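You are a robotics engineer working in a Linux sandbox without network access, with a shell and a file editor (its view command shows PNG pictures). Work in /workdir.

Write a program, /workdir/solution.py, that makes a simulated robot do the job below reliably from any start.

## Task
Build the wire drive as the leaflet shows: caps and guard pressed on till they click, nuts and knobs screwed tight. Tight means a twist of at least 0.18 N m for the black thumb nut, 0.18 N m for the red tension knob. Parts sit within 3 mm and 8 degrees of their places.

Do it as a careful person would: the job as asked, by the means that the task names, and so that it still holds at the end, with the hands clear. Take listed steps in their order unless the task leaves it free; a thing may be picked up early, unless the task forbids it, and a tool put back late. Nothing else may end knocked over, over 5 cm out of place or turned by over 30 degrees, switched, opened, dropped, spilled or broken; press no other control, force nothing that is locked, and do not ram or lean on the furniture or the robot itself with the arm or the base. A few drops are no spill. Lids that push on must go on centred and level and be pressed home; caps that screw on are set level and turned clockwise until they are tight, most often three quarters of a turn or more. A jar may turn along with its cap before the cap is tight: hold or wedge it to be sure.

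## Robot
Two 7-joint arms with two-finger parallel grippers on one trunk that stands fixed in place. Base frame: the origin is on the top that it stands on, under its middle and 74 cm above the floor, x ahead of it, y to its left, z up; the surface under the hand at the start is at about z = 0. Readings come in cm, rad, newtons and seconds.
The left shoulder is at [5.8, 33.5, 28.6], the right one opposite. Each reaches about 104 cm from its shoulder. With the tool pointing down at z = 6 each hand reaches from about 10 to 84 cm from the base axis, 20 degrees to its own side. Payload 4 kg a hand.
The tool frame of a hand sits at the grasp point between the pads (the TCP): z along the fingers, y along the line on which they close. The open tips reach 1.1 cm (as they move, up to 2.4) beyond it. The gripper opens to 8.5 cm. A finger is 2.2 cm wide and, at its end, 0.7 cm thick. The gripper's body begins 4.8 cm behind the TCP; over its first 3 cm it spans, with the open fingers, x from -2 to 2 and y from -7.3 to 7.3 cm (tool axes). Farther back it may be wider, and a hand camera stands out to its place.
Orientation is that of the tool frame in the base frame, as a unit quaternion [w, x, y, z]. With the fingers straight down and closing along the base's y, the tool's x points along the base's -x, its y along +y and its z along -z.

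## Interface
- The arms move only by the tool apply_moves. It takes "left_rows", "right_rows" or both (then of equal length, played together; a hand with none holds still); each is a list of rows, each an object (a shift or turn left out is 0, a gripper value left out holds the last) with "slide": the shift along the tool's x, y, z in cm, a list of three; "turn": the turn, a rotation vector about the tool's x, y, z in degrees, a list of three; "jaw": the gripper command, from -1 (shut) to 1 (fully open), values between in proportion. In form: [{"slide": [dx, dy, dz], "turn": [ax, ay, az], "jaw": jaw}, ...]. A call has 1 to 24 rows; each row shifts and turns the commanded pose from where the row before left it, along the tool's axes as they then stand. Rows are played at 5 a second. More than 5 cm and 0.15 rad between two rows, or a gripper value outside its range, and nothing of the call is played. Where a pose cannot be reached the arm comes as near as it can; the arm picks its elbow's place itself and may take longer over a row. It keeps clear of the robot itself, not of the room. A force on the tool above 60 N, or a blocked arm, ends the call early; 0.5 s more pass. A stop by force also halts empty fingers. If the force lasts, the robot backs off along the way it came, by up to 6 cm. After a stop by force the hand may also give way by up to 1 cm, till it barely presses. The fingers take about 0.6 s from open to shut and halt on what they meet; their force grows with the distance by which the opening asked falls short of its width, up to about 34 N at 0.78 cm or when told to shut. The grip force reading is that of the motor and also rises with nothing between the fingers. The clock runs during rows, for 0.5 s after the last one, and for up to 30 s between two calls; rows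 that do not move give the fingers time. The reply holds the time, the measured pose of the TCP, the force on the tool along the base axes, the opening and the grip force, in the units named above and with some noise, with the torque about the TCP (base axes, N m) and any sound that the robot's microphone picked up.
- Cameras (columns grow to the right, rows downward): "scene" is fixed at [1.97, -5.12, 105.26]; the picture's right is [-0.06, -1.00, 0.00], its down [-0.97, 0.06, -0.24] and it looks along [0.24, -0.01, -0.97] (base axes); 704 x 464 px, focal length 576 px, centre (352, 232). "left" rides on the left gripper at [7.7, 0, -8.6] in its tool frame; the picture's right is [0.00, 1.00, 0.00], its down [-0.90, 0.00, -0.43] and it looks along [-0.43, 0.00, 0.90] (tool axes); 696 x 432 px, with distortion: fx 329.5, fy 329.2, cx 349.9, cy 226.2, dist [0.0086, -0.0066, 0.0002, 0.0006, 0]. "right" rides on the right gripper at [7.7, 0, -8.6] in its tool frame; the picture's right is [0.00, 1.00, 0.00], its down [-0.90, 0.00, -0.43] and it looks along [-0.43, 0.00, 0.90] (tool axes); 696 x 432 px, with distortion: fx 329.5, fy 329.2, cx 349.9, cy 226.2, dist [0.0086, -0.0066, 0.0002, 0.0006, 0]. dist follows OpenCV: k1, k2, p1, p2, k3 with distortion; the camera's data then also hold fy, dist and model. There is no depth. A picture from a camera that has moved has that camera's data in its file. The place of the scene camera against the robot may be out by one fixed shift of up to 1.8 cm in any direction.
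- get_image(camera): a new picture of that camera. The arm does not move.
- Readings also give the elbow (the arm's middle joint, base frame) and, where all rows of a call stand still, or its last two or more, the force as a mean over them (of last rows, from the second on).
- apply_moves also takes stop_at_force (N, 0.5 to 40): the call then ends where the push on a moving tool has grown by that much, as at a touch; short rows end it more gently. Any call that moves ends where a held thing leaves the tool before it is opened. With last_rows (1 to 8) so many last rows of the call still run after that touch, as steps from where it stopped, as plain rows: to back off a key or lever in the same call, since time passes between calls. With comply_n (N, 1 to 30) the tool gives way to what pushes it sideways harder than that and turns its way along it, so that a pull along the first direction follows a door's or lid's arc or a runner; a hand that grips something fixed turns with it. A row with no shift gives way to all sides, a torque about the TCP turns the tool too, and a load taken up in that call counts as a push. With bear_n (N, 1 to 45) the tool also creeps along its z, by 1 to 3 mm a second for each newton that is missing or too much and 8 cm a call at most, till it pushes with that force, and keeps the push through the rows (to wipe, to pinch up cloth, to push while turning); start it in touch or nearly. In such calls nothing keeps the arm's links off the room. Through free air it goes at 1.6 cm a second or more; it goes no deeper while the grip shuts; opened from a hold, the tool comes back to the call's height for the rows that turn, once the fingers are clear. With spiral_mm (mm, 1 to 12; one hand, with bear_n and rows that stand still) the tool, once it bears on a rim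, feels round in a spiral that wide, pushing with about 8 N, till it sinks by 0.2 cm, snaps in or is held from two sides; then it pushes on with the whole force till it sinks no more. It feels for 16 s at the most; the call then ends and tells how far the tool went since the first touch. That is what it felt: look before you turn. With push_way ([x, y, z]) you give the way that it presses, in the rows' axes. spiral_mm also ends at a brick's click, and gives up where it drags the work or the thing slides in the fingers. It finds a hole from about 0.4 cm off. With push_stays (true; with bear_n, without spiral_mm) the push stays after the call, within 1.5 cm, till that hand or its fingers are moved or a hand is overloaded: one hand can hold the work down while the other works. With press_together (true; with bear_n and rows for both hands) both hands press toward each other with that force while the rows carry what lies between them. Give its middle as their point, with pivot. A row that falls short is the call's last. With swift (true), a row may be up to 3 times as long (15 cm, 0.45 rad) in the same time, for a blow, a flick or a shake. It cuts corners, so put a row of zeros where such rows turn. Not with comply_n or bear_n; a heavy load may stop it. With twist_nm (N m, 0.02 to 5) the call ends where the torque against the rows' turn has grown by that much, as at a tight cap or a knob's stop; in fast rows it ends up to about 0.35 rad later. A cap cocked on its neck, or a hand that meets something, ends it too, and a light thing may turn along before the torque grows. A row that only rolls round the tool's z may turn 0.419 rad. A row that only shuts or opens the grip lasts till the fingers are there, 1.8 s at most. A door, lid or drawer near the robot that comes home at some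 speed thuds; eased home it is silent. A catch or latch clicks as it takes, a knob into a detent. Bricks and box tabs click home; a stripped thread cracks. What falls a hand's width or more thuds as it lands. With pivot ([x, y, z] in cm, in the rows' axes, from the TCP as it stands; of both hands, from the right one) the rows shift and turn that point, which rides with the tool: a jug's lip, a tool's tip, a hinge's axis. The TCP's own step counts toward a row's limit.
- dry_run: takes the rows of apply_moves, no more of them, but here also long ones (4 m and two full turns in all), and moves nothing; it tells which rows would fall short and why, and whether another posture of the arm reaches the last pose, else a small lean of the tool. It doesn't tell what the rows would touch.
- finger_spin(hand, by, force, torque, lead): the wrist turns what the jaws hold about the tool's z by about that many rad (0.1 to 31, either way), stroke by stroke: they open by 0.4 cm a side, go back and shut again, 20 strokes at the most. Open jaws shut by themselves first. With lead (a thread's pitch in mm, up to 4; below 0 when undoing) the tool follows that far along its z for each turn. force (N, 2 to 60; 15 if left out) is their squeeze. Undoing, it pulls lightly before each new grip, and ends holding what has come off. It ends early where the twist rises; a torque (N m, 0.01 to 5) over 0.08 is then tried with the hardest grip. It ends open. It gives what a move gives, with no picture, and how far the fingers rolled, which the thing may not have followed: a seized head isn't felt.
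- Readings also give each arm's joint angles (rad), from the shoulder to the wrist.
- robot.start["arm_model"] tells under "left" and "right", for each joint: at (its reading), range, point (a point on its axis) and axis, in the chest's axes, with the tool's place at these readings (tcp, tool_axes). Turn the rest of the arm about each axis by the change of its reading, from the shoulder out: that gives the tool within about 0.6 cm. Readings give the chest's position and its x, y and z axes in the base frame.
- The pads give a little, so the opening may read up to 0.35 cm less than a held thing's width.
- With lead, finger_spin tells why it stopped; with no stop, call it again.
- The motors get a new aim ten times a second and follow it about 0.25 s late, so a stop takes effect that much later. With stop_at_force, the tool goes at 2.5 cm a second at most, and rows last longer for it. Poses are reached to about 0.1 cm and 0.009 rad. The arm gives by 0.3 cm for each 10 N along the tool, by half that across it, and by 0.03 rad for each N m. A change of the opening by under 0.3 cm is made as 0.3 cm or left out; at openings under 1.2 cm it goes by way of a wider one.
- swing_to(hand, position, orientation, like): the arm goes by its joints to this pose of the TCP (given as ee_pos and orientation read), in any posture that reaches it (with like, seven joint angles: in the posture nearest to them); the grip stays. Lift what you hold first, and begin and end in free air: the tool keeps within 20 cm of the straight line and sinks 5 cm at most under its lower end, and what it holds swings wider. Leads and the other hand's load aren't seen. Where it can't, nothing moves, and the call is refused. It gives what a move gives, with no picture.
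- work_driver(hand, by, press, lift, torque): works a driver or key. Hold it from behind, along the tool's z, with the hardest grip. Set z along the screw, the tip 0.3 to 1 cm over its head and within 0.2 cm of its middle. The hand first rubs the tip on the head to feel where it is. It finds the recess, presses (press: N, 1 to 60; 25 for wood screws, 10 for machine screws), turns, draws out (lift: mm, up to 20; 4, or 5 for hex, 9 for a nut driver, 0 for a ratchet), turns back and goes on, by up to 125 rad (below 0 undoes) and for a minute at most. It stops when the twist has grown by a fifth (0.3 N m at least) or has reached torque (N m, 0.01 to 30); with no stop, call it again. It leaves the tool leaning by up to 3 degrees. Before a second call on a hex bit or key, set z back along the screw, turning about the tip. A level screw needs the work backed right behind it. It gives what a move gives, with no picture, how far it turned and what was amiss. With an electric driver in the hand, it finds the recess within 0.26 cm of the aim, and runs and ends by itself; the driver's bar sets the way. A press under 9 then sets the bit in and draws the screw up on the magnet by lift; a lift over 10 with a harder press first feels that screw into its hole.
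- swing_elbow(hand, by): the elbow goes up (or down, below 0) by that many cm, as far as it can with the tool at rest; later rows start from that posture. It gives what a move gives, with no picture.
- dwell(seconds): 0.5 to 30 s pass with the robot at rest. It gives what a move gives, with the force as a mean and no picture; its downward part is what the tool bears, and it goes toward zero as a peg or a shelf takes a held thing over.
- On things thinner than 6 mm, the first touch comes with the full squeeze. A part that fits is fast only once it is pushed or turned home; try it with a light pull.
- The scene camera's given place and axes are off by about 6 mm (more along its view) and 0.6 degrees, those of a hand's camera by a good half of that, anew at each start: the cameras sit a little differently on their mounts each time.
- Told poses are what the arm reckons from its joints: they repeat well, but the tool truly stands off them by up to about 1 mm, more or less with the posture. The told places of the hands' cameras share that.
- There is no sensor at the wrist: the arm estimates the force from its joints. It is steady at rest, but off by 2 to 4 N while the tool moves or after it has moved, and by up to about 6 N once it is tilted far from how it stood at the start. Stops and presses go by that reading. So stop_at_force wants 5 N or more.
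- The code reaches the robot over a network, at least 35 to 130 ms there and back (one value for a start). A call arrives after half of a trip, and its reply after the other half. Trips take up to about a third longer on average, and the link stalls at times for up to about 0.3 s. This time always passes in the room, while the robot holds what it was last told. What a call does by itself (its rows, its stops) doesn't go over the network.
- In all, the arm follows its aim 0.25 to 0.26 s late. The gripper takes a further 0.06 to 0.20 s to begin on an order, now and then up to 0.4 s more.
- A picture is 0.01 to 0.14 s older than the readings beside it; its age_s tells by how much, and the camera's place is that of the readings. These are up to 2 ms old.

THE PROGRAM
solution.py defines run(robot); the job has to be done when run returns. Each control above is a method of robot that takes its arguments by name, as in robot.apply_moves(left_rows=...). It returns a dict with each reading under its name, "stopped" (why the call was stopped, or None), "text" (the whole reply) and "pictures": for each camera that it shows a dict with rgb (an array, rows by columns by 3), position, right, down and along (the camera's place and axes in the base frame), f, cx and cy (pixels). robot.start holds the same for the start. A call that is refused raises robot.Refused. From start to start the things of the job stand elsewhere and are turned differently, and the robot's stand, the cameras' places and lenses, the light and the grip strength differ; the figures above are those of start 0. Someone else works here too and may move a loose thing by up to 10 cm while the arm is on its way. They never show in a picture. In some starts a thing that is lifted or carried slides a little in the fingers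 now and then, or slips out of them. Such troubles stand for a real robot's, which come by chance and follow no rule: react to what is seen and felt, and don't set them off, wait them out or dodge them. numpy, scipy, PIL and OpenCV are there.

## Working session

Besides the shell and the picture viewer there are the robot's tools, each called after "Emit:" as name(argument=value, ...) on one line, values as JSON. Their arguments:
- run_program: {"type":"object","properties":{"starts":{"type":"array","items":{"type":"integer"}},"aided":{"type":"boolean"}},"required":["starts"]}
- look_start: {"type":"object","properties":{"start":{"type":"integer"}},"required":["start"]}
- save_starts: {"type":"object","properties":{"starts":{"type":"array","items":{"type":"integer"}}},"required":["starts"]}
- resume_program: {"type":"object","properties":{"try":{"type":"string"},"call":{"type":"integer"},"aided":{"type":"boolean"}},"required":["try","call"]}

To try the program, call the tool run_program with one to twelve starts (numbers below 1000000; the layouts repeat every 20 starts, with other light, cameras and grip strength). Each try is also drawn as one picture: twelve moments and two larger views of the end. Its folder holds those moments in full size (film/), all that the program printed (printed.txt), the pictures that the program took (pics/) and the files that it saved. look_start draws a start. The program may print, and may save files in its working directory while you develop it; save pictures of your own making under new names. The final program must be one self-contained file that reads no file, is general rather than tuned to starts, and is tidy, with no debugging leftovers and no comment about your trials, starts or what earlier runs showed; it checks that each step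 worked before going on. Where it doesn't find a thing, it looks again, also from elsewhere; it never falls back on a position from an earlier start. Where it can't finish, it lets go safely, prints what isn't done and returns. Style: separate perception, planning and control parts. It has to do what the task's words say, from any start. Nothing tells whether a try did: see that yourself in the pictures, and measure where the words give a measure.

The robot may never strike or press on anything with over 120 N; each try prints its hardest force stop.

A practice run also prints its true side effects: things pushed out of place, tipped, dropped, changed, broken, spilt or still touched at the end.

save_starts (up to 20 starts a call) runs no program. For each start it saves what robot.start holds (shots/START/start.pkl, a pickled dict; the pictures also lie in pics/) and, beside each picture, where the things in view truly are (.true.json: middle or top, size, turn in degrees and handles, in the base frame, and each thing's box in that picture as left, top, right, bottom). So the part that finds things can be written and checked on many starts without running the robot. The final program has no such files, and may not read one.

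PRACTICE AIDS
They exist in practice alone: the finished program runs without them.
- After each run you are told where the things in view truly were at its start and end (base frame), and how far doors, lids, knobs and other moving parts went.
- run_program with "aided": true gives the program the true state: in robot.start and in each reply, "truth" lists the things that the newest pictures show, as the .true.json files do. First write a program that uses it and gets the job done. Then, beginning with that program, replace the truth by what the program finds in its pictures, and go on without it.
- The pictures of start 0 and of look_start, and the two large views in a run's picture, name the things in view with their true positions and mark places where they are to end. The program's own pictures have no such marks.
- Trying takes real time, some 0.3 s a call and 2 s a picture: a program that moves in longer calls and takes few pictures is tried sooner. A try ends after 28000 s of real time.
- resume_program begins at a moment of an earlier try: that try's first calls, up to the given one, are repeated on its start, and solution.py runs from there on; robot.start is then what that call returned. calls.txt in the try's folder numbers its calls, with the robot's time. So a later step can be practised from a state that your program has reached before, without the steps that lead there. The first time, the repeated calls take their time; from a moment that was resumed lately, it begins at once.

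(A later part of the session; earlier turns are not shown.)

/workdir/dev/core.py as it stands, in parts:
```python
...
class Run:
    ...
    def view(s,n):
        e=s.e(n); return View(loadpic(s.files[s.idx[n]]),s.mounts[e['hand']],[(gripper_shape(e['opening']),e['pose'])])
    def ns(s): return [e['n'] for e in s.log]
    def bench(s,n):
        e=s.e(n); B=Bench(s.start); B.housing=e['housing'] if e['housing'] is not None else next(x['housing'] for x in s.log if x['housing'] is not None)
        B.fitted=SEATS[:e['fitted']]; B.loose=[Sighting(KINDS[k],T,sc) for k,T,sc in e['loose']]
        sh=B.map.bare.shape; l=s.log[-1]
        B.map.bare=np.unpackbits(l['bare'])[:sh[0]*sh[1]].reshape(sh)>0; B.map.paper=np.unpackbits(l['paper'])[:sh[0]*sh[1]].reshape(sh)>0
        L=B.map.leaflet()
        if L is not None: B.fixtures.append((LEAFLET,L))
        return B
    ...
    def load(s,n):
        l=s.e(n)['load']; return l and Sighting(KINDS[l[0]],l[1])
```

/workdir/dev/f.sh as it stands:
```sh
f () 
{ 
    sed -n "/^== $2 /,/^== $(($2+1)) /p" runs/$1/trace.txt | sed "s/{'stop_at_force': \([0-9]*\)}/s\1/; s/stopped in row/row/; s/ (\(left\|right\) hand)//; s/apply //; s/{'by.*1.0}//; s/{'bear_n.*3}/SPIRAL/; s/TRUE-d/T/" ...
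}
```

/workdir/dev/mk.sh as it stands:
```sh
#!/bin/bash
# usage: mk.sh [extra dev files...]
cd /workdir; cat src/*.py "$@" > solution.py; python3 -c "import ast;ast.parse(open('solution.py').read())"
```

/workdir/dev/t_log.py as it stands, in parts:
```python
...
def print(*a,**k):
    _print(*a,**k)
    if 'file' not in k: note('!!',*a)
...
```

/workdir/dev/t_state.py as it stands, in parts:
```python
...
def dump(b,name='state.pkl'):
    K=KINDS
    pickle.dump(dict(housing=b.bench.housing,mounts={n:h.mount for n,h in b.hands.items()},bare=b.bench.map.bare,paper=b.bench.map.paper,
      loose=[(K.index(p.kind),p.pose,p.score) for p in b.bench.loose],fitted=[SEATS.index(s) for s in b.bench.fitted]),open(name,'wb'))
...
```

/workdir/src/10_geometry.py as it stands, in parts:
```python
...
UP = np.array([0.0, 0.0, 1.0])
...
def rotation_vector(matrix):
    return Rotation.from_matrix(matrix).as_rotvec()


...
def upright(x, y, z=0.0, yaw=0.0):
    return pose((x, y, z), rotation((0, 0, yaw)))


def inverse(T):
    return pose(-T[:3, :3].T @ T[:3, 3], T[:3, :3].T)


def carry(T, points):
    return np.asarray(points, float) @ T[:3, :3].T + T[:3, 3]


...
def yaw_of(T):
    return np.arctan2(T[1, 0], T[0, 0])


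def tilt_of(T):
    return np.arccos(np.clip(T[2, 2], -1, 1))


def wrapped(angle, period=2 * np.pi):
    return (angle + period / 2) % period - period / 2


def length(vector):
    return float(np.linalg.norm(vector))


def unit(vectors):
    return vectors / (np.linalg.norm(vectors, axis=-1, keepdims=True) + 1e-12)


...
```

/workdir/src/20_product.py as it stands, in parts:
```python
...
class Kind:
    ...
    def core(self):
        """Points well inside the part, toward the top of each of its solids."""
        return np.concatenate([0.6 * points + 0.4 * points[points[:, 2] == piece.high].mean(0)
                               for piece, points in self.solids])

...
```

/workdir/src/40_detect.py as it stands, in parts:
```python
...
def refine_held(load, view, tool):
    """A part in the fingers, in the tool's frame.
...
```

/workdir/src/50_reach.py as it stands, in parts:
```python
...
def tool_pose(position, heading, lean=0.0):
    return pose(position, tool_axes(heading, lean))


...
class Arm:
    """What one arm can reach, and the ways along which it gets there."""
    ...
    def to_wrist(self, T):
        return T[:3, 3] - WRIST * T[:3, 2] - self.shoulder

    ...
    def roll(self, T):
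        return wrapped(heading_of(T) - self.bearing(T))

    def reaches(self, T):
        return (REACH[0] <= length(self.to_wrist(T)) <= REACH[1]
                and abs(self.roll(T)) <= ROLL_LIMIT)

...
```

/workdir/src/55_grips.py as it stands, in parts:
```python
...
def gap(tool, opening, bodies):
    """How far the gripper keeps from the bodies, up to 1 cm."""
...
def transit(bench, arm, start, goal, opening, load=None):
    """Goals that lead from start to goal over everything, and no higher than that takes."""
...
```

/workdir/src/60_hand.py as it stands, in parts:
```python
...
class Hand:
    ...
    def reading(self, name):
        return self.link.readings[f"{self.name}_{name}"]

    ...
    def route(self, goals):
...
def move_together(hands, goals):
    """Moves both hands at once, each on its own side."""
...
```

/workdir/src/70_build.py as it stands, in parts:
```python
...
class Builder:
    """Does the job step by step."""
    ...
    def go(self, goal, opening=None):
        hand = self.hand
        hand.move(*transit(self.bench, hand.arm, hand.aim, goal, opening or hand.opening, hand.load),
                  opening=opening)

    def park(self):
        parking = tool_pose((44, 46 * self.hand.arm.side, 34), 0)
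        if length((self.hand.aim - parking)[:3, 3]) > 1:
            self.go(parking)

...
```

View /workdir/view/a.png

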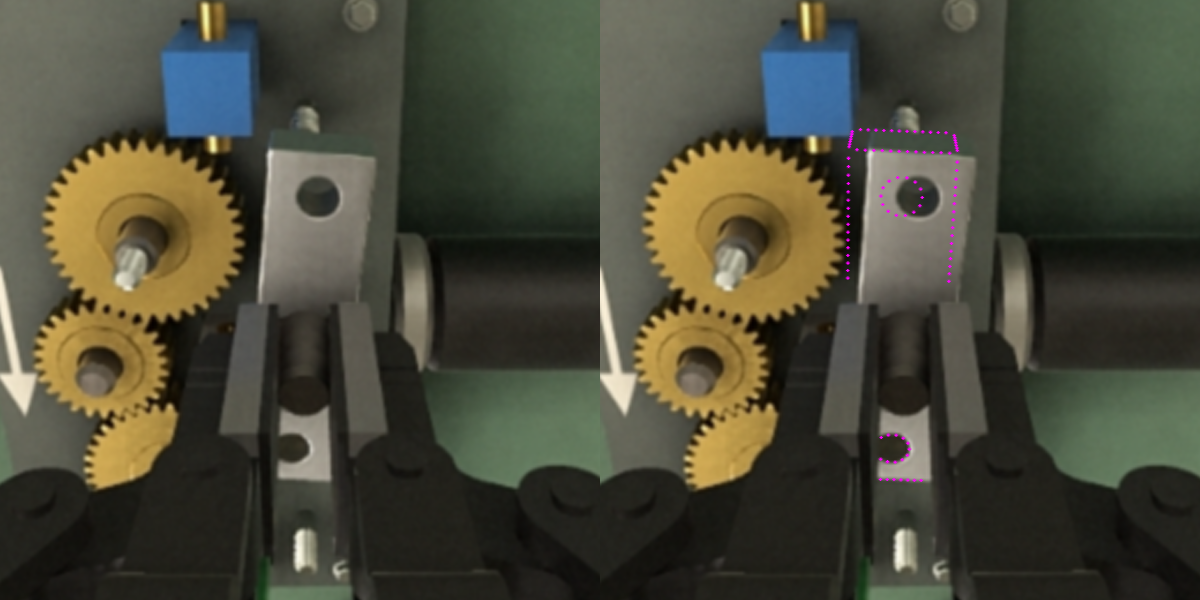

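```bash
cd /workdir; . dev/f.sh; f 020_start19 7 40; python3 dev/x13.py 020 | tail -30; cat dev/x13.py
```

```text
== 7 pressure arm cpu 19
  grip ('pressure arm [ 44.54 -28.16   1.52] 0.65', 'right', 'direct', 'open 2.6', 'lean 0')
 #127 243s r 13  [ 44.52 -28.25  10.59] h11 w2.56 F [-0.2, 0.2, -0.2] 
 #128 picture right
  seen pressure arm [ 44.46 -28.23   1.52] 0.96 [-0.08 -0.07 -0.  ] T [-0.06  0.03  0.08] tilt 0
 #129 246s r 14 s8 [ 44.44 -28.25   3.98] h10 w2.56 F [0.1, 2.0, 0.8] 
 #130 248s r 1  [ 44.43 -28.23   4.  ] h10 w1.00 F [0.5, -1.4, 1.9] 
- insert
 #131 252s r 18  [34.78  0.45 12.57] h90 w1.00 F [-0.6, -0.8, -1.4] 
 #132 picture right
  held [-0.05  0.    0.  ] [-0.    0.    1.98] 0.54 T [ 0.04 -0.05  0.  ] tilt 0
  housing [-0.    0.02  0.02] 0.05
 #133 253s r 1  [34.89  0.54 11.02] h92 w1.00 F [1.0, 2.4, 3.3] 
 #134 254s r 15 s6 [34.86  0.5  10.98] h92 w1.00 F [0.0, -0.4, 0.5] row 4: FORCE
    part at [3.54 3.18 2.52]
 #135 268s r 3 SPIRAL [34.9   0.27 10.37] h92 w1.00 F [-0.4, -0.5, 1.1] row 3: it sank and bears again, or is held from two sides
    part at [3.7  3.22 1.91]
 #136 269s r 12 s6 [34.9   0.28 10.37] h92 w1.00 F [-0.6, -0.3, 0.6] row 3: FORCE
    part at [3.68 3.21 1.91]
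 #137 280s r 3 SPIRAL [35.42  0.43  8.31] h92 w0.96 F [0.5, -1.6, 1.0] row 3: it sank and bears again, or is held from two sides
    part at [ 3.46  3.73 -0.15]
 #138 282s r 1  [35.42  0.43  8.3 ] h92 w1.48 F [0.7, -1.4, 0.2] 
 #139 283s r 2  [35.49  0.42 13.36] h92 w1.48 F [-0.4, -0.3, -0.6] 
 #140 picture right
  housing [-0.01 -0.03 -0.01] 0.05
  onseat [-0.    0.02 -0.07] tilt 1.0 0.31 T [0.53 0.08 0.09] tilt 0
!! pressure arm: the part is not on its seat as it should be
- recover
 #141 284s r 2  [35.44  0.23 20.06] h92 w1.48 F [0.5, 0.6, 0.6] 
 #142 288s r 19  [33.74  1.45 22.  ] h-32 w1.48 F [0.2, -0.4, 0.8] 
 #143 picture right
 #144 292s r 13  [34.17 -1.1  25.93] h49 w1.48 F [1.6, 0.1, 0.4] 
 #145 picture right
 #146 295s r 13  [36.78 -1.15 21.98] h128 w1.48 F [0.4, -0.2, 1.1] 
 #147 picture right
 #148 297s r 8  [34.81  0.39 13.45] h90 w1.80 F [0.1, 0.2, -0.8] 
 #149 picture right
  housing [0.02 0.03 0.01] -0.01
  onseat [-0.    0.   -0.03] tilt 0.7 0.33 T [0.56 0.06 0.04] tilt 0
 #150 301s r 15  [ 43.95 -46.11  33.89] h0 w1.80 F [-0.9, -1.1, 0.0] 
start15 109 large gear [-0.04 -0.05 -0.  ] 0.47 lean 0
start15 150 pressure arm [-0.    0.11 -0.  ] 0.53 lean 0
start16 274 axle cap [-0.13 -0.02 -0.  ] 0.84 lean 0
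start16 361 red tension knob [-0.    0.04 -0.  ] 0.55 lean 44
start17 109 large gear [0.08 0.02 0.  ] 0.55 lean 0
start17 153 grooved feed roll [-0.21  0.06  0.  ] 0.82 lean 0
start17 165 grooved feed roll [0.13 0.03 0.  ] 0.71 lean 0
start18 101 large gear [-0.02  0.08 -0.  ] 0.54 lean 0
start19 107 large gear [-0.06 -0.05 -0.  ] 0.51 lean 0
start19 132 pressure arm [-0.05  0.    0.  ] 0.54 lean 1
start25 66 small gear [-0.05 -0.03 -0.  ] 0.55 lean 25
start25 146 pressure arm [0.13 0.02 0.  ] 0.91 lean 0
start25 321 black thumb nut [-0.13 -0.03 -0.  ] 0.88 lean 0
start26 52 green wire guide [-0.13 -0.05  0.  ] 0.79 lean 1
start26 219 gear guard [-0.   -0.23 -0.35] 0.92 lean 35
start28 166 grooved feed roll [-0.14  0.11  0.  ] 0.91 lean 11
start28 347 black thumb nut [ 0.    0.11 -0.48] 0.50 lean 42
start28 407 red tension knob [-0.2  0.  -0. ] 0.58 lean 59
blue wire guide 13 min [-0.11 -0.06 -0.    0.8 ] med [-0.03  0.03  0.    0.98] max [0.05 0.08 0.   1.  ]
white wire guide 18 min [-0.11 -0.14 -0.    0.84] med [-0.03  0.01 -0.    0.9 ] max [0.06 0.08 0.33 1.  ]
green wire guide 15 min [-0.15 -0.09 -0.    0.79] med [-0.06  0.04  0.    0.92] max [0.09 0.12 0.53 1.  ]
small gear 19 min [-0.1  -0.1  -0.    0.55] med [-0.    0.01 -0.    0.68] max [0.11 0.08 0.   0.73]
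large gear 30 min [-0.1  -0.08 -0.    0.47] med [-0.02  0.   -0.    0.62] max [0.08 0.08 0.   0.69]
pressure arm 32 min [-0.15 -0.11 -0.    0.53] med [-0.   -0.02 -0.    0.92] max [0.13 0.11 0.   1.  ]
grooved feed roll 26 min [-0.21 -0.11  0.    0.65] med [0.   0.01 0.   0.82] max [0.14 0.12 0.28 0.94]
pressure roll 26 min [-0.14 -0.17 -0.    0.65] med [-0.04 -0.01 -0.    0.89] max [0.09 0.11 0.33 0.94]
gear guard 13 min [-0.11 -0.23 -0.35  0.83] med [-0.   -0.03 -0.    0.92] max [ 0.06  0.07 -0.    0.98]
axle cap 27 min [-0.19 -0.2  -0.    0.83] med [-0.03 -0.02 -0.    0.94] max [0.1  0.11 0.   1.  ]
black thumb nut 25 min [-0.13 -0.13 -0.48  0.5 ] med [-0.03  0.   -0.    0.84] max [0.1  0.11 0.58 0.93]
red tension knob 51 min [-0.2  -0.11 -0.    0.54] med [-0.01 -0.01  0.    0.69] max [0.1  0.09 0.   0.86]
exec(open('/workdir/dev/core.py').read())
import collections
np.set_printoptions(precision=2,suppress=True)
D=collections.defaultdict(list)
for r in sorted(glob.glob('runs/%s*'%sys.argv[1])):
    R=Run(r[5:]); last=None
    for n in R.ns():
        e=R.e(n); l=R.load(n); first=l and not last; last=l
        if not first: continue
        s=refine_held(l,R.view(n),e['pose']); d=s.middle-l.middle; D[l.kind.name].append((*d,s.score))
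        if abs(d[2])>.01 or s.score<.55 or abs(d[0])>.12: print(r[9:],n,l.kind.name,d,'%.2f'%s.score,'lean %.0f'%np.degrees(np.arccos(-e['pose'][2,2])))
for k,v in D.items():
    a=np.array(v); print(k,len(v),'min',a.min(0),'med',np.median(a,0),'max',a.max(0))
```

```bash
cd /workdir; cat > dev/y2.py <<'E'
exec(open('/workdir/dev/core.py').read())
np.set_printoptions(precision=2,suppress=True)
for r in sorted(glob.glob('runs/019*')+glob.glob('runs/020*')):
    R=Run(r[5:]); last=None
    for n in R.ns():
        e=R.e(n); l=R.load(n); first=l and not last; last=l
        if not first or not l.kind.period: continue
        T=e['pose']@l.pose
        if tilt_of(T)>.1: continue
        tr=e['truth']; tr=tr.get('things',[]) if isinstance(tr,dict) else tr
        c=[t for t in tr if t['name']==l.kind.name and 'centre' in t]
        if not c: continue
        m=carry(T,l.kind.middle); t=min(c,key=lambda t:length(np.array(t['centre'])-m))
        s=refine_held(l,R.view(n),e['pose']); T2=e['pose']@s.pose
        d=np.degrees(wrapped(np.radians(t['yaw'])-yaw_of(T),np.pi)); d2=np.degrees(wrapped(np.radians(t['yaw'])-yaw_of(T2),np.pi))
        if abs(d)>1.2 or abs(d2)>1.2 or s.score<.8: print(r[5:],n,l.kind.name,'true turn %.1f left %.1f'%(d,d2),'tilt',t['tilt'],np.array(t['centre'])-m,'%.2f'%s.score)
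E
python3 dev/y2.py
```

```text
019_start0 41 white wire guide true turn 0.2 left 1.3 tilt 0 [0.01 0.11 0.03] 0.98
019_start0 122 pressure arm true turn 4.0 left -0.2 tilt 0 [-0.02  0.06  0.07] 0.96
019_start10 133 pressure arm true turn 4.3 left 0.7 tilt 0 [0.06 0.04 0.04] 0.92
019_start2 53 green wire guide true turn -0.1 left 0.5 tilt 1 [-0.06  0.06 -0.02] 0.80
019_start3 30 blue wire guide true turn 0.6 left 1.9 tilt 1 [0.05 0.1  0.03] 0.97
019_start4 53 green wire guide true turn 0.7 left -1.3 tilt 0 [-0.07  0.04 -0.04] 0.86
019_start7 41 white wire guide true turn -0.3 left 1.3 tilt 1 [ 0.04 -0.01 -0.  ] 0.84
019_start8 65 green wire guide true turn 1.1 left 1.7 tilt 1 [-0.06  0.04  0.06] 0.81
020_start11 124 pressure arm true turn 2.0 left -0.4 tilt 0 [-0.03 -0.05  0.05] 0.92
020_start15 121 pressure arm true turn -4.8 left -2.7 tilt 0 [ 0.01 -0.    0.02] 0.56
020_start15 150 pressure arm true turn -6.1 left -6.6 tilt 0 [ 0.03 -0.03  0.06] 0.53
020_start19 42 white wire guide true turn 1.0 left 2.6 tilt 1 [ 0.09 -0.05  0.01] 0.87
020_start19 132 pressure arm true turn -4.0 left -2.0 tilt 0 [ 0.04 -0.09  0.  ] 0.54
020_start26 52 green wire guide true turn 0.1 left -0.1 tilt 1 [ 0.11 -0.03  0.05] 0.79
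020_start28 30 blue wire guide true turn 0.1 left 1.3 tilt 1 [-0.03  0.12 -0.04] 0.80
```

```bash
cd /workdir; for s in 16 17 26 28; do echo "#### $s"; grep -n '^!!' runs/020_start$s/trace.txt | cut -c1-150; done; grep -B12 -A3 -m1 'did not arrive' runs/020_start16/trace.txt | cut -c1-170
```

```text
#### 16
420:!! axle cap: the fingers did not close on the part
571:!! red tension knob: the right hand did not arrive (out of reach)
588:!! red tension knob: the right hand did not arrive (out of reach)
599:!! red tension knob: the right hand did not arrive (out of reach)
608:!! red tension knob: the fingers met something on their way down
632:!! red tension knob: the right hand did not arrive (out of reach)
633:!! Not finished, because the red tension knob could not be fitted. Still to fit: red tension knob, red tension knob.
#### 17
303:!! pressure roll: the right hand did not arrive (out of reach)
404:!! axle cap: the fingers did not close on the part
508:!! black thumb nut: screwing was stopped (the jaws are shut, and hold nothing)
557:!! black thumb nut: the part was not found
604:!! black thumb nut: the part was not found
651:!! black thumb nut: the part was not found
698:!! black thumb nut: the part was not found
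699:!! Not finished, because the black thumb nut could not be fitted. Still to fit: black thumb nut, red tension knob, red tension knob.
#### 26
193:!! pressure arm: there is no way to take the part
338:!! gear guard: the right hand did not arrive (out of reach)
344:!! gear guard: the right hand did not arrive (out of reach)
354:!! gear guard: there is no way to take the part
596:!! red tension knob: there is no way to take the part
606:!! red tension knob: there is no way to take the part
616:!! red tension knob: there is no way to take the part
626:!! red tension knob: there is no way to take the part
636:!! red tension knob: there is no way to take the part
637:!! Not finished, because the red tension knob could not be fitted. Still to fit: red tension knob.
#### 28
75:!! green wire guide: the part slipped out of the fingers
326:!! pressure roll: the part slipped out of the fingers
517:!! black thumb nut: the part slipped out of the fingers
550:!! black thumb nut: the left hand did not arrive (out of reach)
554:!! black thumb nut: the left hand did not arrive (out of reach)
558:!! black thumb nut: the left hand did not arrive (out of reach)
693:!! The wire drive is built.
- shift
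 #345 976s apply r 11  [ 35.6  -17.02   8.71] h117 w2.52 F [0.7, 1.3, 0.7] 
 #346 picture right
  held [-0.07 -0.11  0.  ] [ 0. -0.  0.] 0.61 TRUE-d [  2.36 -13.57  -5.1 ] tilt 79
 #347 977s apply r 2  [ 35.69 -16.92   4.59] h116 w2.52 F [0.0, 0.8, -0.1] 
 #348 979s apply r 9 {'stop_at_force': 5} [ 35.6  -16.88   3.57] h116 w2.52 F [0.9, 1.2, 3.7] 
    part at [18.92 10.39 -3.74]
 #349 980s apply r 1  [ 35.59 -16.88   3.35] h116 w4.00 F [1.4, 0.7, -0.3] 
 #350 981s apply r 2  [ 35.86 -17.42  10.38] h116 w4.00 F [0.3, 0.3, -0.1] 
  grip ('red tension knob*79 [ 38.41 -31.61   1.1 ] 0.65', 'right', 'shift', 'open 4.1', 'lean 45')
 #351 984s apply r 10  [ 36.39 -34.18  13.54] h83 w4.00 F [0.1, 1.1, 0.1] 
 #352 984s apply r 2  [ 36.53 -34.34  13.55] h83 w4.00 F [-0.4, 1.2, -0.5] 
!! red tension knob: the right hand did not arrive (out of reach)
- recover
 #353 986s apply r 3  [ 36.07 -38.17  21.73] h83 w4.00 F [-2.6, 1.4, -1.7] 
  grip ('red tension knob*79 [ 38.41 -31.61   1.1 ] 0.65', 'right', 'shift', 'open 4.1', 'lean -35')
```

```bash
cd /workdir; grep -l dry_run runs/*/calls.txt
```

```text
runs/004_start0/calls.txt
```

```bash
cd /workdir; c() { sed -n "$2,$3p" runs/020_start$1/trace.txt | grep -v " picture " | sed "s/apply //" | cut -c1-150; echo; }; c 16 572 632; c 17 296 304; c 26 330 354; c 28 543 560
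```

```text
- recover
 #353 986s r 3  [ 36.07 -38.17  21.73] h83 w4.00 F [-2.6, 1.4, -1.7] 
  grip ('red tension knob*79 [ 38.41 -31.61   1.1 ] 0.65', 'right', 'shift', 'open 4.1', 'lean -35')
 #354 991s r 24  [ 36.66 -37.61  14.78] h-77 w4.00 F [0.3, 1.4, -0.5] 
 #355 993s r 5  [ 36.77 -37.49  11.21] h-105 w4.00 F [-1.1, 1.1, 0.2] 
  seen red tension knob*79 [ 38.4  -31.63   1.1 ] 0.79 [-0.01 -0.03 -0.  ] TRUE-d [-0.   -0.07  0.  ] tilt 79
 #357 997s r 18 {'stop_at_force': 8} [ 37.8  -34.08   2.92] h-104 w4.00 F [-1.4, -1.2, 0.0] 
 #358 998s r 1  [ 37.79 -34.08   2.9 ] h-104 w2.52 F [-1.5, -1.1, -0.3] 
- shift
 #359 1003s r 24  [ 42.56 -32.29  15.26] h26 w2.52 F [-0.7, 1.2, 0.3] 
 #360 1007s r 13  [ 45.08 -31.35   9.79] h94 w2.52 F [-1.9, 0.4, -2.0] 
  held [-0.    0.04 -0.  ] [0. 0. 0.] 0.55 TRUE-d [-0.02 -0.05  0.03] tilt 1
 #362 1008s r 2  [ 45.22 -31.18   7.05] h94 w2.52 F [-1.9, 0.7, -0.1] 
 #363 1008s r 1  [ 45.21 -31.18   6.78] h94 w2.52 F [-2.0, 0.1, -0.2] 
!! red tension knob: the right hand did not arrive (out of reach)
- recover
 #364 1014s r 24  [ 40.07 -33.17  14.55] h-42 w2.52 F [-0.2, 0.8, -0.3] 
 #365 1017s r 14  [ 37.8  -34.08   3.95] h-104 w2.52 F [-1.7, 1.7, -1.8] 
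 #366 1020s r 9 {'stop_at_force': 5} [ 37.88 -34.09   2.89] h-104 w2.52 F [-3.1, -0.8, -0.5] stopped in row 9 (right hand): FORCE
    part at [28.72 12.4  -3.71]
 #367 1021s r 1  [ 37.88 -34.09   2.88] h-104 w3.95 F [-3.0, -0.9, -0.9] 
 #368 1022s r 3  [ 36.96 -37.7   11.09] h-104 w3.95 F [-1.4, -0.4, -2.0] 
  grip ('red tension knob*79 [ 36.03 -18.     1.1 ] 1.00', 'right', 'shift', 'open 4.1', 'lean 35')
 #369 1026s r 13  [ 33.4  -13.53  13.66] h-65 w3.95 F [2.8, 0.8, -1.2] 
 #370 1026s r 1  [ 33.42 -13.57  13.66] h-65 w3.95 F [2.9, 1.0, -1.1] 
!! red tension knob: the right hand did not arrive (out of reach)
- recover
 #371 1028s r 3  [ 31.99 -10.51  21.79] h-65 w3.95 F [2.6, 0.8, 0.4] 
  grip ('red tension knob*79 [ 36.03 -18.     1.1 ] 1.00', 'right', 'shift', 'open 4.1', 'lean 5')
 #372 1034s r 24  [ 35.48 -16.85  14.06] h102 w3.95 F [0.2, 2.1, -0.2] 
 #373 1035s r 3  [ 35.79 -17.53  10.42] h117 w3.95 F [1.1, -1.5, -0.3] 
  seen red tension knob*79 [ 35.99 -18.04   1.1 ] 0.48 [-0.04 -0.04 -0.  ] TRUE-d [  2.51 -13.56   0.  ] tilt 79
 #375 1038s r 14 {'stop_at_force': 8} [ 35.72 -16.99   4.75] h108 w3.95 F [-1.2, 0.8, -0.2] stopped in row 14 (right hand): FORCE
!! red tension knob: the fingers met something on their way down
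- recover
 #376 1039s r 2  [ 35.86 -17.55  11.64] h107 w3.95 F [0.0, -0.2, 0.1] 
 #377 1045s r 24  [ 34.61 -15.32  22.  ] h-52 w3.95 F [1.1, 1.6, -0.8] 
 #379 1048s r 13  [ 34.01 -17.84  25.95] h28 w3.95 F [1.7, 1.4, -1.4] 
 #381 1051s r 13  [ 36.36 -18.83  21.93] h108 w3.95 F [0.6, 1.7, 0.7] 
  revise gone: [] new: ['red tension knob*79 [ 35.6  -18.27   1.1 ] 0.61'] missing []
  grip ('red tension knob*79 [ 38.45 -31.63   1.1 ] 1.00', 'right', 'shift', 'open 4.1', 'lean -35')
 #383 1057s r 24  [ 36.81 -33.8   15.32] h-60 w3.95 F [-1.5, 2.3, 0.1] 
 #384 1059s r 7  [ 36.91 -37.66  11.2 ] h-104 w3.95 F [-1.7, -0.5, 0.2] 
  seen red tension knob*79 [ 38.47 -31.63   1.1 ] 0.80 [ 0.02 -0.   -0.  ] TRUE-d [0.03 0.03 0.  ] tilt 79
 #386 1063s r 19 {'stop_at_force': 8} [ 37.85 -34.08   2.95] h-105 w3.95 F [-0.6, -0.7, 0.5] 
 #387 1065s r 1  [ 37.84 -34.09   2.93] h-105 w2.52 F [-0.4, -0.7, 0.5] 
- shift
 #388 1070s r 24  [ 42.68 -32.31  15.33] h26 w2.52 F [-0.6, 0.2, 0.9] 
 #389 1073s r 13  [ 45.16 -31.39   9.88] h94 w2.52 F [-2.7, -0.4, -1.2] 
  held [-0.01  0.02  0.  ] [0. 0. 0.] 0.63 TRUE-d [-0.08 -0.02 -0.03] tilt 0
 #391 1074s r 2  [ 45.31 -31.2    6.97] h94 w2.52 F [-3.1, 0.4, -1.5] 
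 #392 1075s r 1  [ 45.24 -31.19   6.52] h95 w2.52 F [-1.9, 0.8, -0.2] 
!! red tension knob: the right hand did not arrive (out of reach)

  housing [-0.01  0.01  0.03] -0.02
  onseat [0.02 0.01 0.07] tilt 2.3 0.91 TRUE-d [ 0.09 -0.01 -0.03] tilt 0
== 11 pressure roll cpu 22
  grip ('pressure roll [ 19.09 -46.02   0.56] 0.67', 'right', 'shift', 'open 5.3', 'lean -15')
 #183 350s r 12  [ 20.33 -47.15  11.37] h-59 w5.33 F [1.6, 0.5, -0.2] 
 #184 351s r 1  [ 20.31 -47.1   11.35] h-59 w5.33 F [1.7, 0.9, -0.2] 
!! pressure roll: the right hand did not arrive (out of reach)
- recover

 #201 396s r 2  [ 29.72 -14.73  14.15] h20 w4.15 F [-0.6, 0.8, 0.2] 
  housing [0.02 0.03 0.  ] 0.09
  onseat [-0.   -0.    0.04] tilt 1.1 0.92 TRUE-d [ 0.13 -0.05  0.15] tilt 0
== 12 gear guard cpu 22
  grip ('gear guard [  5.72 -22.8    0.69] 0.76', 'right', 'shift', 'open 4.6', 'lean -35')
 #203 398s r 10  [ 16.91 -17.23  12.53] h44 w4.56 F [0.6, -0.1, 1.4] 
 #204 399s r 3  [ 16.93 -17.25  12.53] h43 w4.56 F [0.5, 0.0, 0.5] 
!! gear guard: the right hand did not arrive (out of reach)
- recover
 #205 401s r 3  [ 18.61 -15.59  20.37] h43 w4.56 F [0.1, 0.8, -0.2] 
  grip ('gear guard [  5.72 -22.8    0.69] 0.76', 'right', 'shift', 'open 4.6', 'lean -40')
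 #206 403s r 19  [ 14.8  -16.55  25.49] h65 w4.56 F [0.3, 0.2, 0.0] 
 #207 404s r 10  [ 14.82 -16.54  25.39] h65 w4.56 F [-1.2, 0.3, 0.1] 
!! gear guard: the right hand did not arrive (out of reach)
- recover
  grip None
 #208 407s r 10  [  1.58 -13.47  16.92] h12 w4.56 F [0.4, 0.2, -0.6] 
 #210 410s r 13  [  5.4  -12.99  25.99] h91 w4.56 F [-1.1, 0.5, -0.8] 
 #212 414s r 13  [  9.39 -13.32  16.97] h172 w4.56 F [-0.1, -1.4, -0.4] 
  revise gone: [] new: ['gear guard [  5.83 -22.89   0.69] 0.75'] missing []
!! gear guard: there is no way to take the part

 #332 774s l 15  [39.93 14.46 10.64] h72 w3.95 F [1.5, 0.1, -3.8] 
  seen black thumb nut*72 [41.72 21.31  1.16] 0.71 [-0.32  0.29 -0.09] TRUE-d [-10.72 -18.71   7.14] tilt 0
  grip ('black thumb nut*72 [41.72 21.31  1.16] 1.00', 'left', 'shift', 'open 4.1', 'lean -25')
 #334 780s l 24  [40.32 16.78 13.47] h-81 w3.95 F [0.2, -0.9, -1.8] 
 #335 781s l 5  [40.24 17.13 13.48] h-103 w3.95 F [0.5, -1.0, -2.3] 
 #336 782s l 1  [40.12 17.09 12.96] h-104 w3.95 F [0.5, -2.8, 0.3] 
!! black thumb nut: the left hand did not arrive (out of reach)
- recover
 #337 783s l 3  [39.82 16.52 14.62] h-104 w3.95 F [0.2, -2.0, -1.6] 
 #338 784s l 2  [39.63 16.25 15.66] h-104 w3.95 F [-0.5, -1.0, -1.1] 
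!! black thumb nut: the left hand did not arrive (out of reach)
- recover
 #339 784s l 3  [39.26 15.69 17.3 ] h-103 w3.95 F [1.6, -2.3, -1.7] 
 #340 785s l 2  [39.08 15.3  18.3 ] h-103 w3.95 F [1.5, -1.9, -3.3] 
!! black thumb nut: the left hand did not arrive (out of reach)
- recover
  grip ('black thumb nut*72 [41.72 21.31  1.16] 1.00', 'left', 'shift', 'open 4.1', 'lean 30')
```

```bash
cd /workdir; grep -A12 dry_run runs/004_start0/printed.txt | head -5; grep -i -m12 'short\|posture' runs/004_start0/printed.txt | cut -c1-420; for r in runs/019_* runs/020_*; do grep -B1 -A22 'slipped out' $r/trace.txt | awk -v r=${r:5} '/slipped out/{print r, prev; n=1} /revise/&&n{print "      ",$0; n=0} {prev=$0}' | sed 's/apply //; s/ F \[.*//; s/revise gone: \[\] //' | cut -c1-130; done
```

```text
{'stopped': None, 'text': 'right hand would fall short: row 1 (row 1: joint 4, 7 at its end (1 is at the shoulder); short by 13.1 cm and 0.0 rad; no clear posture reaches the last pose from here; it does with the tool turned by [0.192, 0.192, 0.0] rad about the base axes)', 'right hand would fall short': 'row 1 (row 1: joint 4, 7 at its end (1 is at the shoulder); short by 13.1 cm and 0.0 rad; no clear posture reache
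019_start10  #74 135s l 13  [20.31 12.03 11.85] h47 w0.00
         new: ['small gear [16.29  8.31  0.56] 0.78'] missing []
019_start10  #97 177s l 15  [37.77  3.81 11.45] h-68 w0.00
         new: ['large gear [41.3   6.83  0.56] 0.81'] missing []
020_start11  #283 682s l 24  [43.46 18.72 15.25] h0 w0.00
         new: ['black thumb nut*72 [34.61 17.38  1.16] 0.44'] missing []
020_start11  #473 1322s r 9  [ 32.3  -11.01  14.37] h127 w0.00
         new: ['red tension knob*79 [ 32.53 -11.22   1.1 ] 0.67'] missing []
020_start14  #195 372s r 18  [12.57  4.89 11.7 ] h69 w0.00
         new: ['pressure roll [12.9   4.57  0.56] 0.83'] missing []
020_start14  #218 413s r 13  [26.33 -2.91 11.75] h41 w0.00
020_start15  #175 343s l 14  [26.05 -2.3  12.85] h-66 w0.00
         new: ['pressure arm [22.61 -1.31  1.52] 0.90'] missing ['pressure arm']
020_start18  #65 137s l 18  [ 15.17 -12.91  11.72] h-57 w0.00
         new: ['small gear [ 12.3  -12.27   0.56] 0.72'] missing []
020_start25  #122 241s r 14  [ 60.32 -39.97  12.82] h119 w0.00
         new: ['pressure arm [ 59.77 -40.8    1.52] 0.90'] missing []
020_start25  #307 754s l 24  [18.89 -4.76 15.34] h-72 w0.00
         new: ['black thumb nut [17.08 -2.6   1.5 ] 0.73'] missing []
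020_start28  #51 100s l 19  [32.97 30.19 14.57] h12 w0.00
         new: ['green wire guide [31.13 30.84  2.  ] 0.84'] missing ['pressure roll']
020_start28  #199 373s r 20  [ 22.06 -26.56  11.63] h79 w0.00
         new: ['pressure roll [ 26.17 -30.73   0.56] 0.80'] missing []
020_start28  #314 737s l 24  [33.11 19.28 15.26] h12 w0.00
         new: ['black thumb nut*180 [43.29 20.84  1.5 ] 0.42'] missing []
```

```bash
cd /workdir; grep -n "^ *35[12] \|^ *36[23] " runs/020_start16/calls.txt | cut -c1-300; python3 - <<'E'
import pickle
s=pickle.load(open('/workdir/runs/020_start16/start.pkl','rb'))
for a in ('left','right'):
    m=s['arm_model'][a]
    for k,v in m.items(): print(a,k,v)
print(s['chest position'])
E
```

```text
351:351 983.7 s apply_moves
352:352 984.5 s apply_moves
362:362 1007.7 s apply_moves
363:363 1008.4 s apply_moves
left at [-0.58887, 0.31748, -0.88122, 1.59645, 0.25377, 1.3467, 2.81644]
left range [[-3.05433, 3.05433], [-2.19911, 2.19911], [-3.05433, 3.05433], [0.03491, 2.53073], [-3.05433, 3.05433], [-2.04204, 2.04204], [-3.05433, 3.05433]]
left point [[6.0, 33.0, -12.83], [5.7, 33.45, 0.0], [10.81, 37.62, 19.99], [16.1, 40.67, 40.13], [35.2, 33.61, 35.64], [44.99, 30.31, 33.28], [44.99, 30.36, 16.53]]
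left axis [[0.0, 0.0, -1.0], [-0.5554, 0.8316, 0.0], [0.2595, 0.1733, 0.9501], [0.2562, 0.9361, -0.2408], [0.9242, -0.3103, -0.2228], [0.3191, 0.9477, 0.0041], [0.0007, 0.0041, -1.0]]
left slides [False, False, False, False, False, False, False]
left tcp [45.01, 30.42, 2.33]
left tool_axes [[-1.0, -0.0003, -0.0007], [-0.0003, 1.0, 0.0041], [0.0007, 0.0041, -1.0]]
right at [0.63024, 0.30002, -0.15149, 1.51442, 0.0459, 1.33029, 2.3555]
right range [[-3.05433, 3.05433], [-2.19911, 2.19911], [-3.05433, 3.05433], [0.03491, 2.53073], [-3.05433, 3.05433], [-2.04204, 2.04204], [-3.05433, 3.05433]]
right point [[6.0, -33.0, -12.83], [6.32, -33.43, 0.0], [11.72, -30.29, 20.1], [16.29, -26.17, 40.23], [30.15, -11.39, 35.3], [37.41, -4.1, 32.78], [37.4, -4.08, 16.03]]
right axis [[0.0, 0.0, 1.0], [-0.5893, 0.8079, 0.0], [-0.2388, -0.1741, -0.9553], [-0.699, 0.7137, 0.0446], [-0.6864, -0.6872, 0.2379], [-0.7075, 0.7067, 0.0], [-0.0002, -0.0003, 1.0]]
right slides [False, False, False, False, False, False, False]
right tcp [37.41, -4.08, 1.83]
right tool_axes [[-1.0, 0.0001, -0.0002], [0.0001, 1.0, 0.0003], [0.0002, 0.0003, -1.0]]
[0.01, -0.01, 28.56]
```

```bash
cd /workdir; cat > dev/t_reach.py <<'E'

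import pickle,time
def run(robot):
    b=Builder(robot); log=[]; rng=np.random.default_rng(1)
    b.bench.housing=upright(31.6,-6,4.4,-np.pi/2)
    move_together(b.hands,[tool_pose((44,46*h.arm.side,34),0) for h in b.hands])
    b.hand=h=b.hands[1]; R=np.radians
    goals=[tool_pose((36.4,-34.2,13.5),R(83),R(45)),tool_pose((45.2,-31.2,12),R(94),R(44)),tool_pose((33.4,-13.5,13.6),R(-65),R(35)),tool_pose((20.3,-47.1,11.4),R(-59),R(-15)),tool_pose((16.9,-17.2,14.5),R(44),R(-35))]
    while len(goals)<70:
        T=tool_pose((rng.uniform(18,55),rng.uniform(-55,-8),rng.uniform(14,18)),rng.uniform(-np.pi,np.pi),R(rng.uniform(-40,60)))
        if h.arm.reaches(T) and gap(T,8.5,b.bench.fixtures)>.9 and T[0,3]-31*T[0,2]>8: goals.append(T)
    for T in goals:
        aim=h.aim; way=h.route(transit(b.bench,h.arm,h.aim,T,8.5)); q0=h.reading('joint angles')
        way=way[::-1][::int(np.ceil(len(way)/20))][::-1]
        rows=[]
        for A,B_ in zip([aim]+way,way):
            s=inverse(A)@B_; rows.append(dict(slide=s[:3,3].tolist(),turn=np.degrees(rotation_vector(s[:3,:3])).tolist()))
        d=robot.dry_run(right_rows=rows)
        try: b.go(T); ok=1
        except Trouble as t: ok=str(t)
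        miss=inverse(T)@h.pose
        log.append(dict(T=T,way=way,q0=q0,dry=d['text'],ok=ok,pose=h.pose,q=h.reading('joint angles'),elbow=h.reading('elbow'),text=b.link.readings['text']))
        pickle.dump((log,{k:v for k,v in robot.start.items() if k!='pictures'}),open('log.pkl','wb'))
        if ok!=1:
            try: b.park()
            except Trouble: print('no park')
E
dev/mk.sh dev/t_reach.py
```

```text
(no output)
```

Emit:
run_program(starts=[0])

```text
start 0: the program ran to its end; ended at 373 s after 195 calls; force stops 0; side effects: none; picture: runs/021_start0/film.png
truly, at the start (base frame, cm): small gear middle [44.3, 19.1, 0.6], turned -116.0 degrees; blue wire guide middle [50.3, 11.9, 2.0], turned -156.0 degrees; white wire guide middle [57.4, 14.9, 2.0], turned -29.0 degrees; green wire guide middle [26.0, 30.8, 2.0], turned 59.0 degrees; large gear middle [47.4, 28.6, 0.6], turned 13.0 degrees; grooved feed roll middle [18.4, 13.3, 0.6], turned 170.0 degrees; pressure arm middle [34.8, -32.9, 1.6], turned 140.0 degrees; pressure roll middle [18.0, -28.2, 0.6], turned 27.0 degrees; large gear middle [21.3, 4.9, 0.6], turned -155.0 degrees; grooved feed roll middle [37.2, 25.9, 0.6], turned -100.0 degrees; pressure arm middle [50.2, -40.2, 1.6], turned -129.0 degrees; pressure roll middle [32.5, -23.3, 0.6], turned -129.0 degrees; gear guard middle [22.9, -37.3, 0.7], turned 101.0 degrees; black thumb nut middle [28.0, 22.0, 1.5], turned -6.0 degrees; axle cap middle [25.4, -50.1, 0.6], turned -65.0 degrees; red tension knob middle [43.6, -32.0, 1.1], turned -82.0 degrees
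truly, at the end (base frame, cm): small gear middle [44.3, 19.1, 0.6], turned -116.0 degrees; blue wire guide middle [50.3, 11.9, 2.0], turned -156.0 degrees; white wire guide middle [57.4, 14.9, 2.0], turned -29.0 degrees; green wire guide middle [26.0, 30.8, 2.0], turned 59.0 degrees; large gear middle [47.4, 28.6, 0.6], turned 13.0 degrees; grooved feed roll middle [18.4, 13.3, 0.6], turned 170.0 degrees; pressure arm middle [34.8, -32.9, 1.6], turned 140.0 degrees; pressure roll middle [18.0, -28.2, 0.6], turned 27.0 degrees; large gear middle [21.3, 4.9, 0.6], turned -155.0 degrees; grooved feed roll middle [37.2, 25.9, 0.6], turned -100.0 degrees; pressure arm middle [50.2, -40.2, 1.6], turned -129.0 degrees; pressure roll middle [32.5, -23.3, 0.6], turned -129.0 degrees; gear guard middle [22.9, -37.3, 0.7], turned 101.0 degrees; black thumb nut middle [28.0, 22.0, 1.5], turned -6.0 degrees; axle cap middle [25.4, -50.1, 0.6], turned -65.0 degrees; red tension knob middle [43.6, -32.0, 1.1], turned -82.0 degrees
```

```bash
cd /workdir; cat > dev/y3.py <<'E'
exec(open('/workdir/dev/core.py').read())
import re
np.set_printoptions(precision=1,suppress=True)
log,start=pickle.load(open('runs/021_start0/log.pkl','rb')); arm=Arm('right',start)
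def swivel(T,el):
    w=unit(arm.to_wrist(T)); up=unit(UP-w*w[2]); side=np.cross(w,up); e=np.array(el)-arm.shoulder
    return np.degrees(np.arctan2(e@side,e@up))
for i,e in enumerate(log):
    T=e['T']; miss=inverse(T)@e['pose']; bad='short' in e['dry']
    if bad or e['ok']!=1 or i<12: print(i,'%.0f r%.0f l%.0f'%(length(arm.to_wrist(T)),np.degrees(arm.roll(T)),np.degrees(np.arcsin(T[2,0]))),np.int32(np.degrees(e['q'])),'sw %.0f'%swivel(e['pose'],e['elbow']),'ok' if e['ok']==1 else 'MISS %.1f %.2f'%(length(miss[:3,3]),length(rotation_vector(miss[:3,:3]))),len(e['way']),e['dry'].replace('right hand would fall short: ','').replace(' (1 is at the shoulder)','')[:150] if bad else '')
print(log[6]['dry']); print([int(swivel(e['pose'],e['elbow'])) for e in log])
E
python3 dev/y3.py
```

```text
0 37 r123 l45 [-62  37 -31 121 -27  50 138] sw 20 ok 15 
1 46 r120 l44 [-46  45 -30 104 -21  55 129] sw 23 ok 5 
2 42 r-126 l35 [  20   52  -66  110 -121  -94    0] sw 49 ok 12 
3 31 r-10 l-15 [ -93   84 -114  132 -125 -100   75] sw 104 ok 12 
4 38 r-6 l-35 [   4   79 -100  117 -139  -99   96] sw 90 ok 17 
5 39 r119 l-9 [   8   78 -110  119 -111 -117  175] sw 97 MISS 6.0 0.58 19 row 14, 15, 16, 17, 18 (row 14: joint 6, 7 at its end; short by 1.0 cm and 0.087 rad; another posture of the arm reaches the last pose)
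6 52 r-9 l-37 [  -9   67  -79   89 -143 -100  121] sw 69 ok 12 
7 43 r92 l-10 [ -21   77 -106  107 -108 -117  175] sw 94 MISS 4.0 0.34 15 row 12, 13, 14 (row 12: joint 6, 7 at its end; short by 1.2 cm and 0.105 rad; another posture of the arm reaches the last pose)
8 39 r-66 l-14 [ -90   46  -80  116 -142  -59   66] sw 52 ok 17 
9 69 r7 l-34 [ -35   68  -53   41 -138 -117  166] sw 51 ok 15 
10 45 r72 l-21 [ -14   74  -96  100 -108 -117  175] sw 85 MISS 7.3 0.45 19 row 15, 16, 17, 18 (row 15: joint 6, 7 at its end; short by 1.5 cm and 0.105 rad; another posture of the arm reaches the last pose)
11 31 r95 l7 [  -2   77 -128  132 -126 -100  175] sw 111 ok 11 
17 33 r127 l39 [ -39  111 -161  130 -128 -117  175] sw 163 MISS 0.3 0.06 14 row 14 (row 14: joint 6, 7 at its end; short by 0.4 cm and 0.07 rad; another posture of the arm reaches the last pose)
20 43 r113 l-28 [ -30   71  -89   84 -110 -117  175] sw 79 MISS 5.6 1.32 18 row 7, 8, 9, 10, 11, 12, 13, 14, 15, 16, 17 (row 7: joint 6, 7 at its end; short by 0.3 cm and 0.07 rad; another posture of the arm reaches the last p
24 28 r124 l-38 [ -29   73  -97   99 -108 -117  175] sw 85 MISS 1.5 1.38 14 row 9, 10, 11, 12, 13, 14 (row 9: joint 6, 7 at its end; short by 0.3 cm and 0.244 rad; another posture of the arm reaches the last pose)
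25 37 r97 l21 [  -1  100 -139  122 -109 -117  175] sw 138 MISS 1.8 0.09 20 row 19 (row 19: joint 6, 7 at its end; short by 2.0 cm and 0.105 rad; another posture of the arm reaches the last pose)
26 50 r61 l-37 [ -24   63  -92   89 -117 -117  175] sw 76 MISS 9.3 0.59 16 row 11, 12, 13, 14, 15 (row 11: joint 6, 7 at its end; short by 1.7 cm and 0.105 rad; another posture of the arm reaches the last pose)
28 43 r81 l-15 [ -22   78 -106  105 -107 -117  175] sw 95 MISS 1.4 0.33 17 row 16, 17 (row 16: joint 6, 7 at its end; short by 0.8 cm and 0.209 rad; another posture of the arm reaches the last pose)
30 45 r106 l17 [ -55   97 -139  128 -117 -117  175] sw 136 MISS 16.8 0.21 14 row 9, 10, 11, 12, 13 (row 9: joint 6, 7 at its end; short by 0.9 cm and 0.0 rad; another posture of the arm reaches the last pose)
32 32 r123 l-38 [   3   68  -89  106 -113 -117  175] sw 75 MISS 9.6 0.94 12 row 8, 9, 10, 11, 12 (row 8: joint 6, 7 at its end; short by 0.5 cm and 0.052 rad; another posture of the arm reaches the last pose)
34 43 r79 l-24 [ -55   74 -104  115 -111 -117  175] sw 90 MISS 6.2 0.15 8 row 6, 7 (row 6: joint 6, 7 at its end; short by 2.3 cm and 0.052 rad; another posture of the arm reaches the last pose)
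39 47 r64 l-34 [  11   70  -90  100 -111 -117  175] sw 78 MISS 2.6 0.25 20 row 18, 19 (row 18: joint 6, 7 at its end; short by 1.2 cm and 0.122 rad; another posture of the arm reaches the last pose)
42 51 r118 l43 [ -27  112 -148  120  -93 -117  175] sw 151 MISS 4.0 0.61 15 row 13, 14, 15 (row 13: joint 6, 7 at its end; short by 1.5 cm and 0.227 rad; another posture of the arm reaches the last pose)
48 43 r130 l43 [ -73  112 -158  127 -115 -117  175] sw 160 MISS 4.2 0.34 19 row 16, 17, 18 (row 16: joint 6, 7 at its end; short by 1.1 cm and 0.087 rad; another posture of the arm reaches the last pose)
49 33 r114 l-20 [ -25   66 -119  110 -123 -117  175] sw 95 MISS 18.9 1.42 13 row 7, 8, 9, 10, 11, 12, 13 (row 7: joint 6, 7 at its end; short by 0.7 cm and 0.07 rad; another posture of the arm reaches the last pose)
55 42 r70 l-9 [ -35   80 -112  110 -108 -117  175] sw 101 MISS 0.7 0.01 11 row 10 (row 10: joint 6, 7 at its end; short by 1.0 cm and 0.035 rad; another posture of the arm reaches the last pose)
57 33 r117 l-18 [ -37   73 -108  118 -114 -117  175] sw 91 MISS 3.3 0.82 18 row 11, 12, 13, 14, 15, 16, 17 (row 11: joint 6, 7 at its end; short by 0.2 cm and 0.07 rad; another posture of the arm reaches the last pose)
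62 52 r99 l28 [ -26  105 -139  109  -86 -117  175] sw 140 MISS 8.4 0.63 13 row 11, 12, 13 (row 11: joint 6, 7 at its end; short by 3.4 cm and 0.262 rad; another posture of the arm reaches the last pose)
63 31 r99 l-32 [ -59   64 -108   98 -119 -117  175] sw 87 MISS 12.2 0.88 15 row 8, 9, 10, 11, 12, 13 (row 8: joint 6, 7 at its end; short by 1.8 cm and 0.122 rad; another posture of the arm reaches the last pose)
69 50 r93 l-10 [ -10   79 -103   90 -101 -117  175] sw 95 MISS 2.5 0.67 16 row 14, 15, 16 (row 14: joint 6, 7 at its end; short by 1.2 cm and 0.279 rad; another posture of the arm reaches the last pose)
every row is in reach
[20, 22, 49, 104, 90, 96, 68, 94, 51, 51, 85, 110, 44, 67, 136, 61, 82, 163, 96, 69, 79, 33, 67, 52, 85, 137, 76, 34, 94, 71, 136, 59, 75, 69, 90, 49, 62, 85, 58, 77, 27, 36, 151, 16, 41, 73, 63, 37, 160, 94, 59, 29, 32, 44, 62, 101, 70, 91, 67, 92, 63, 61, 140, 86, 67, 39, 36, 83, 50, 95]
```

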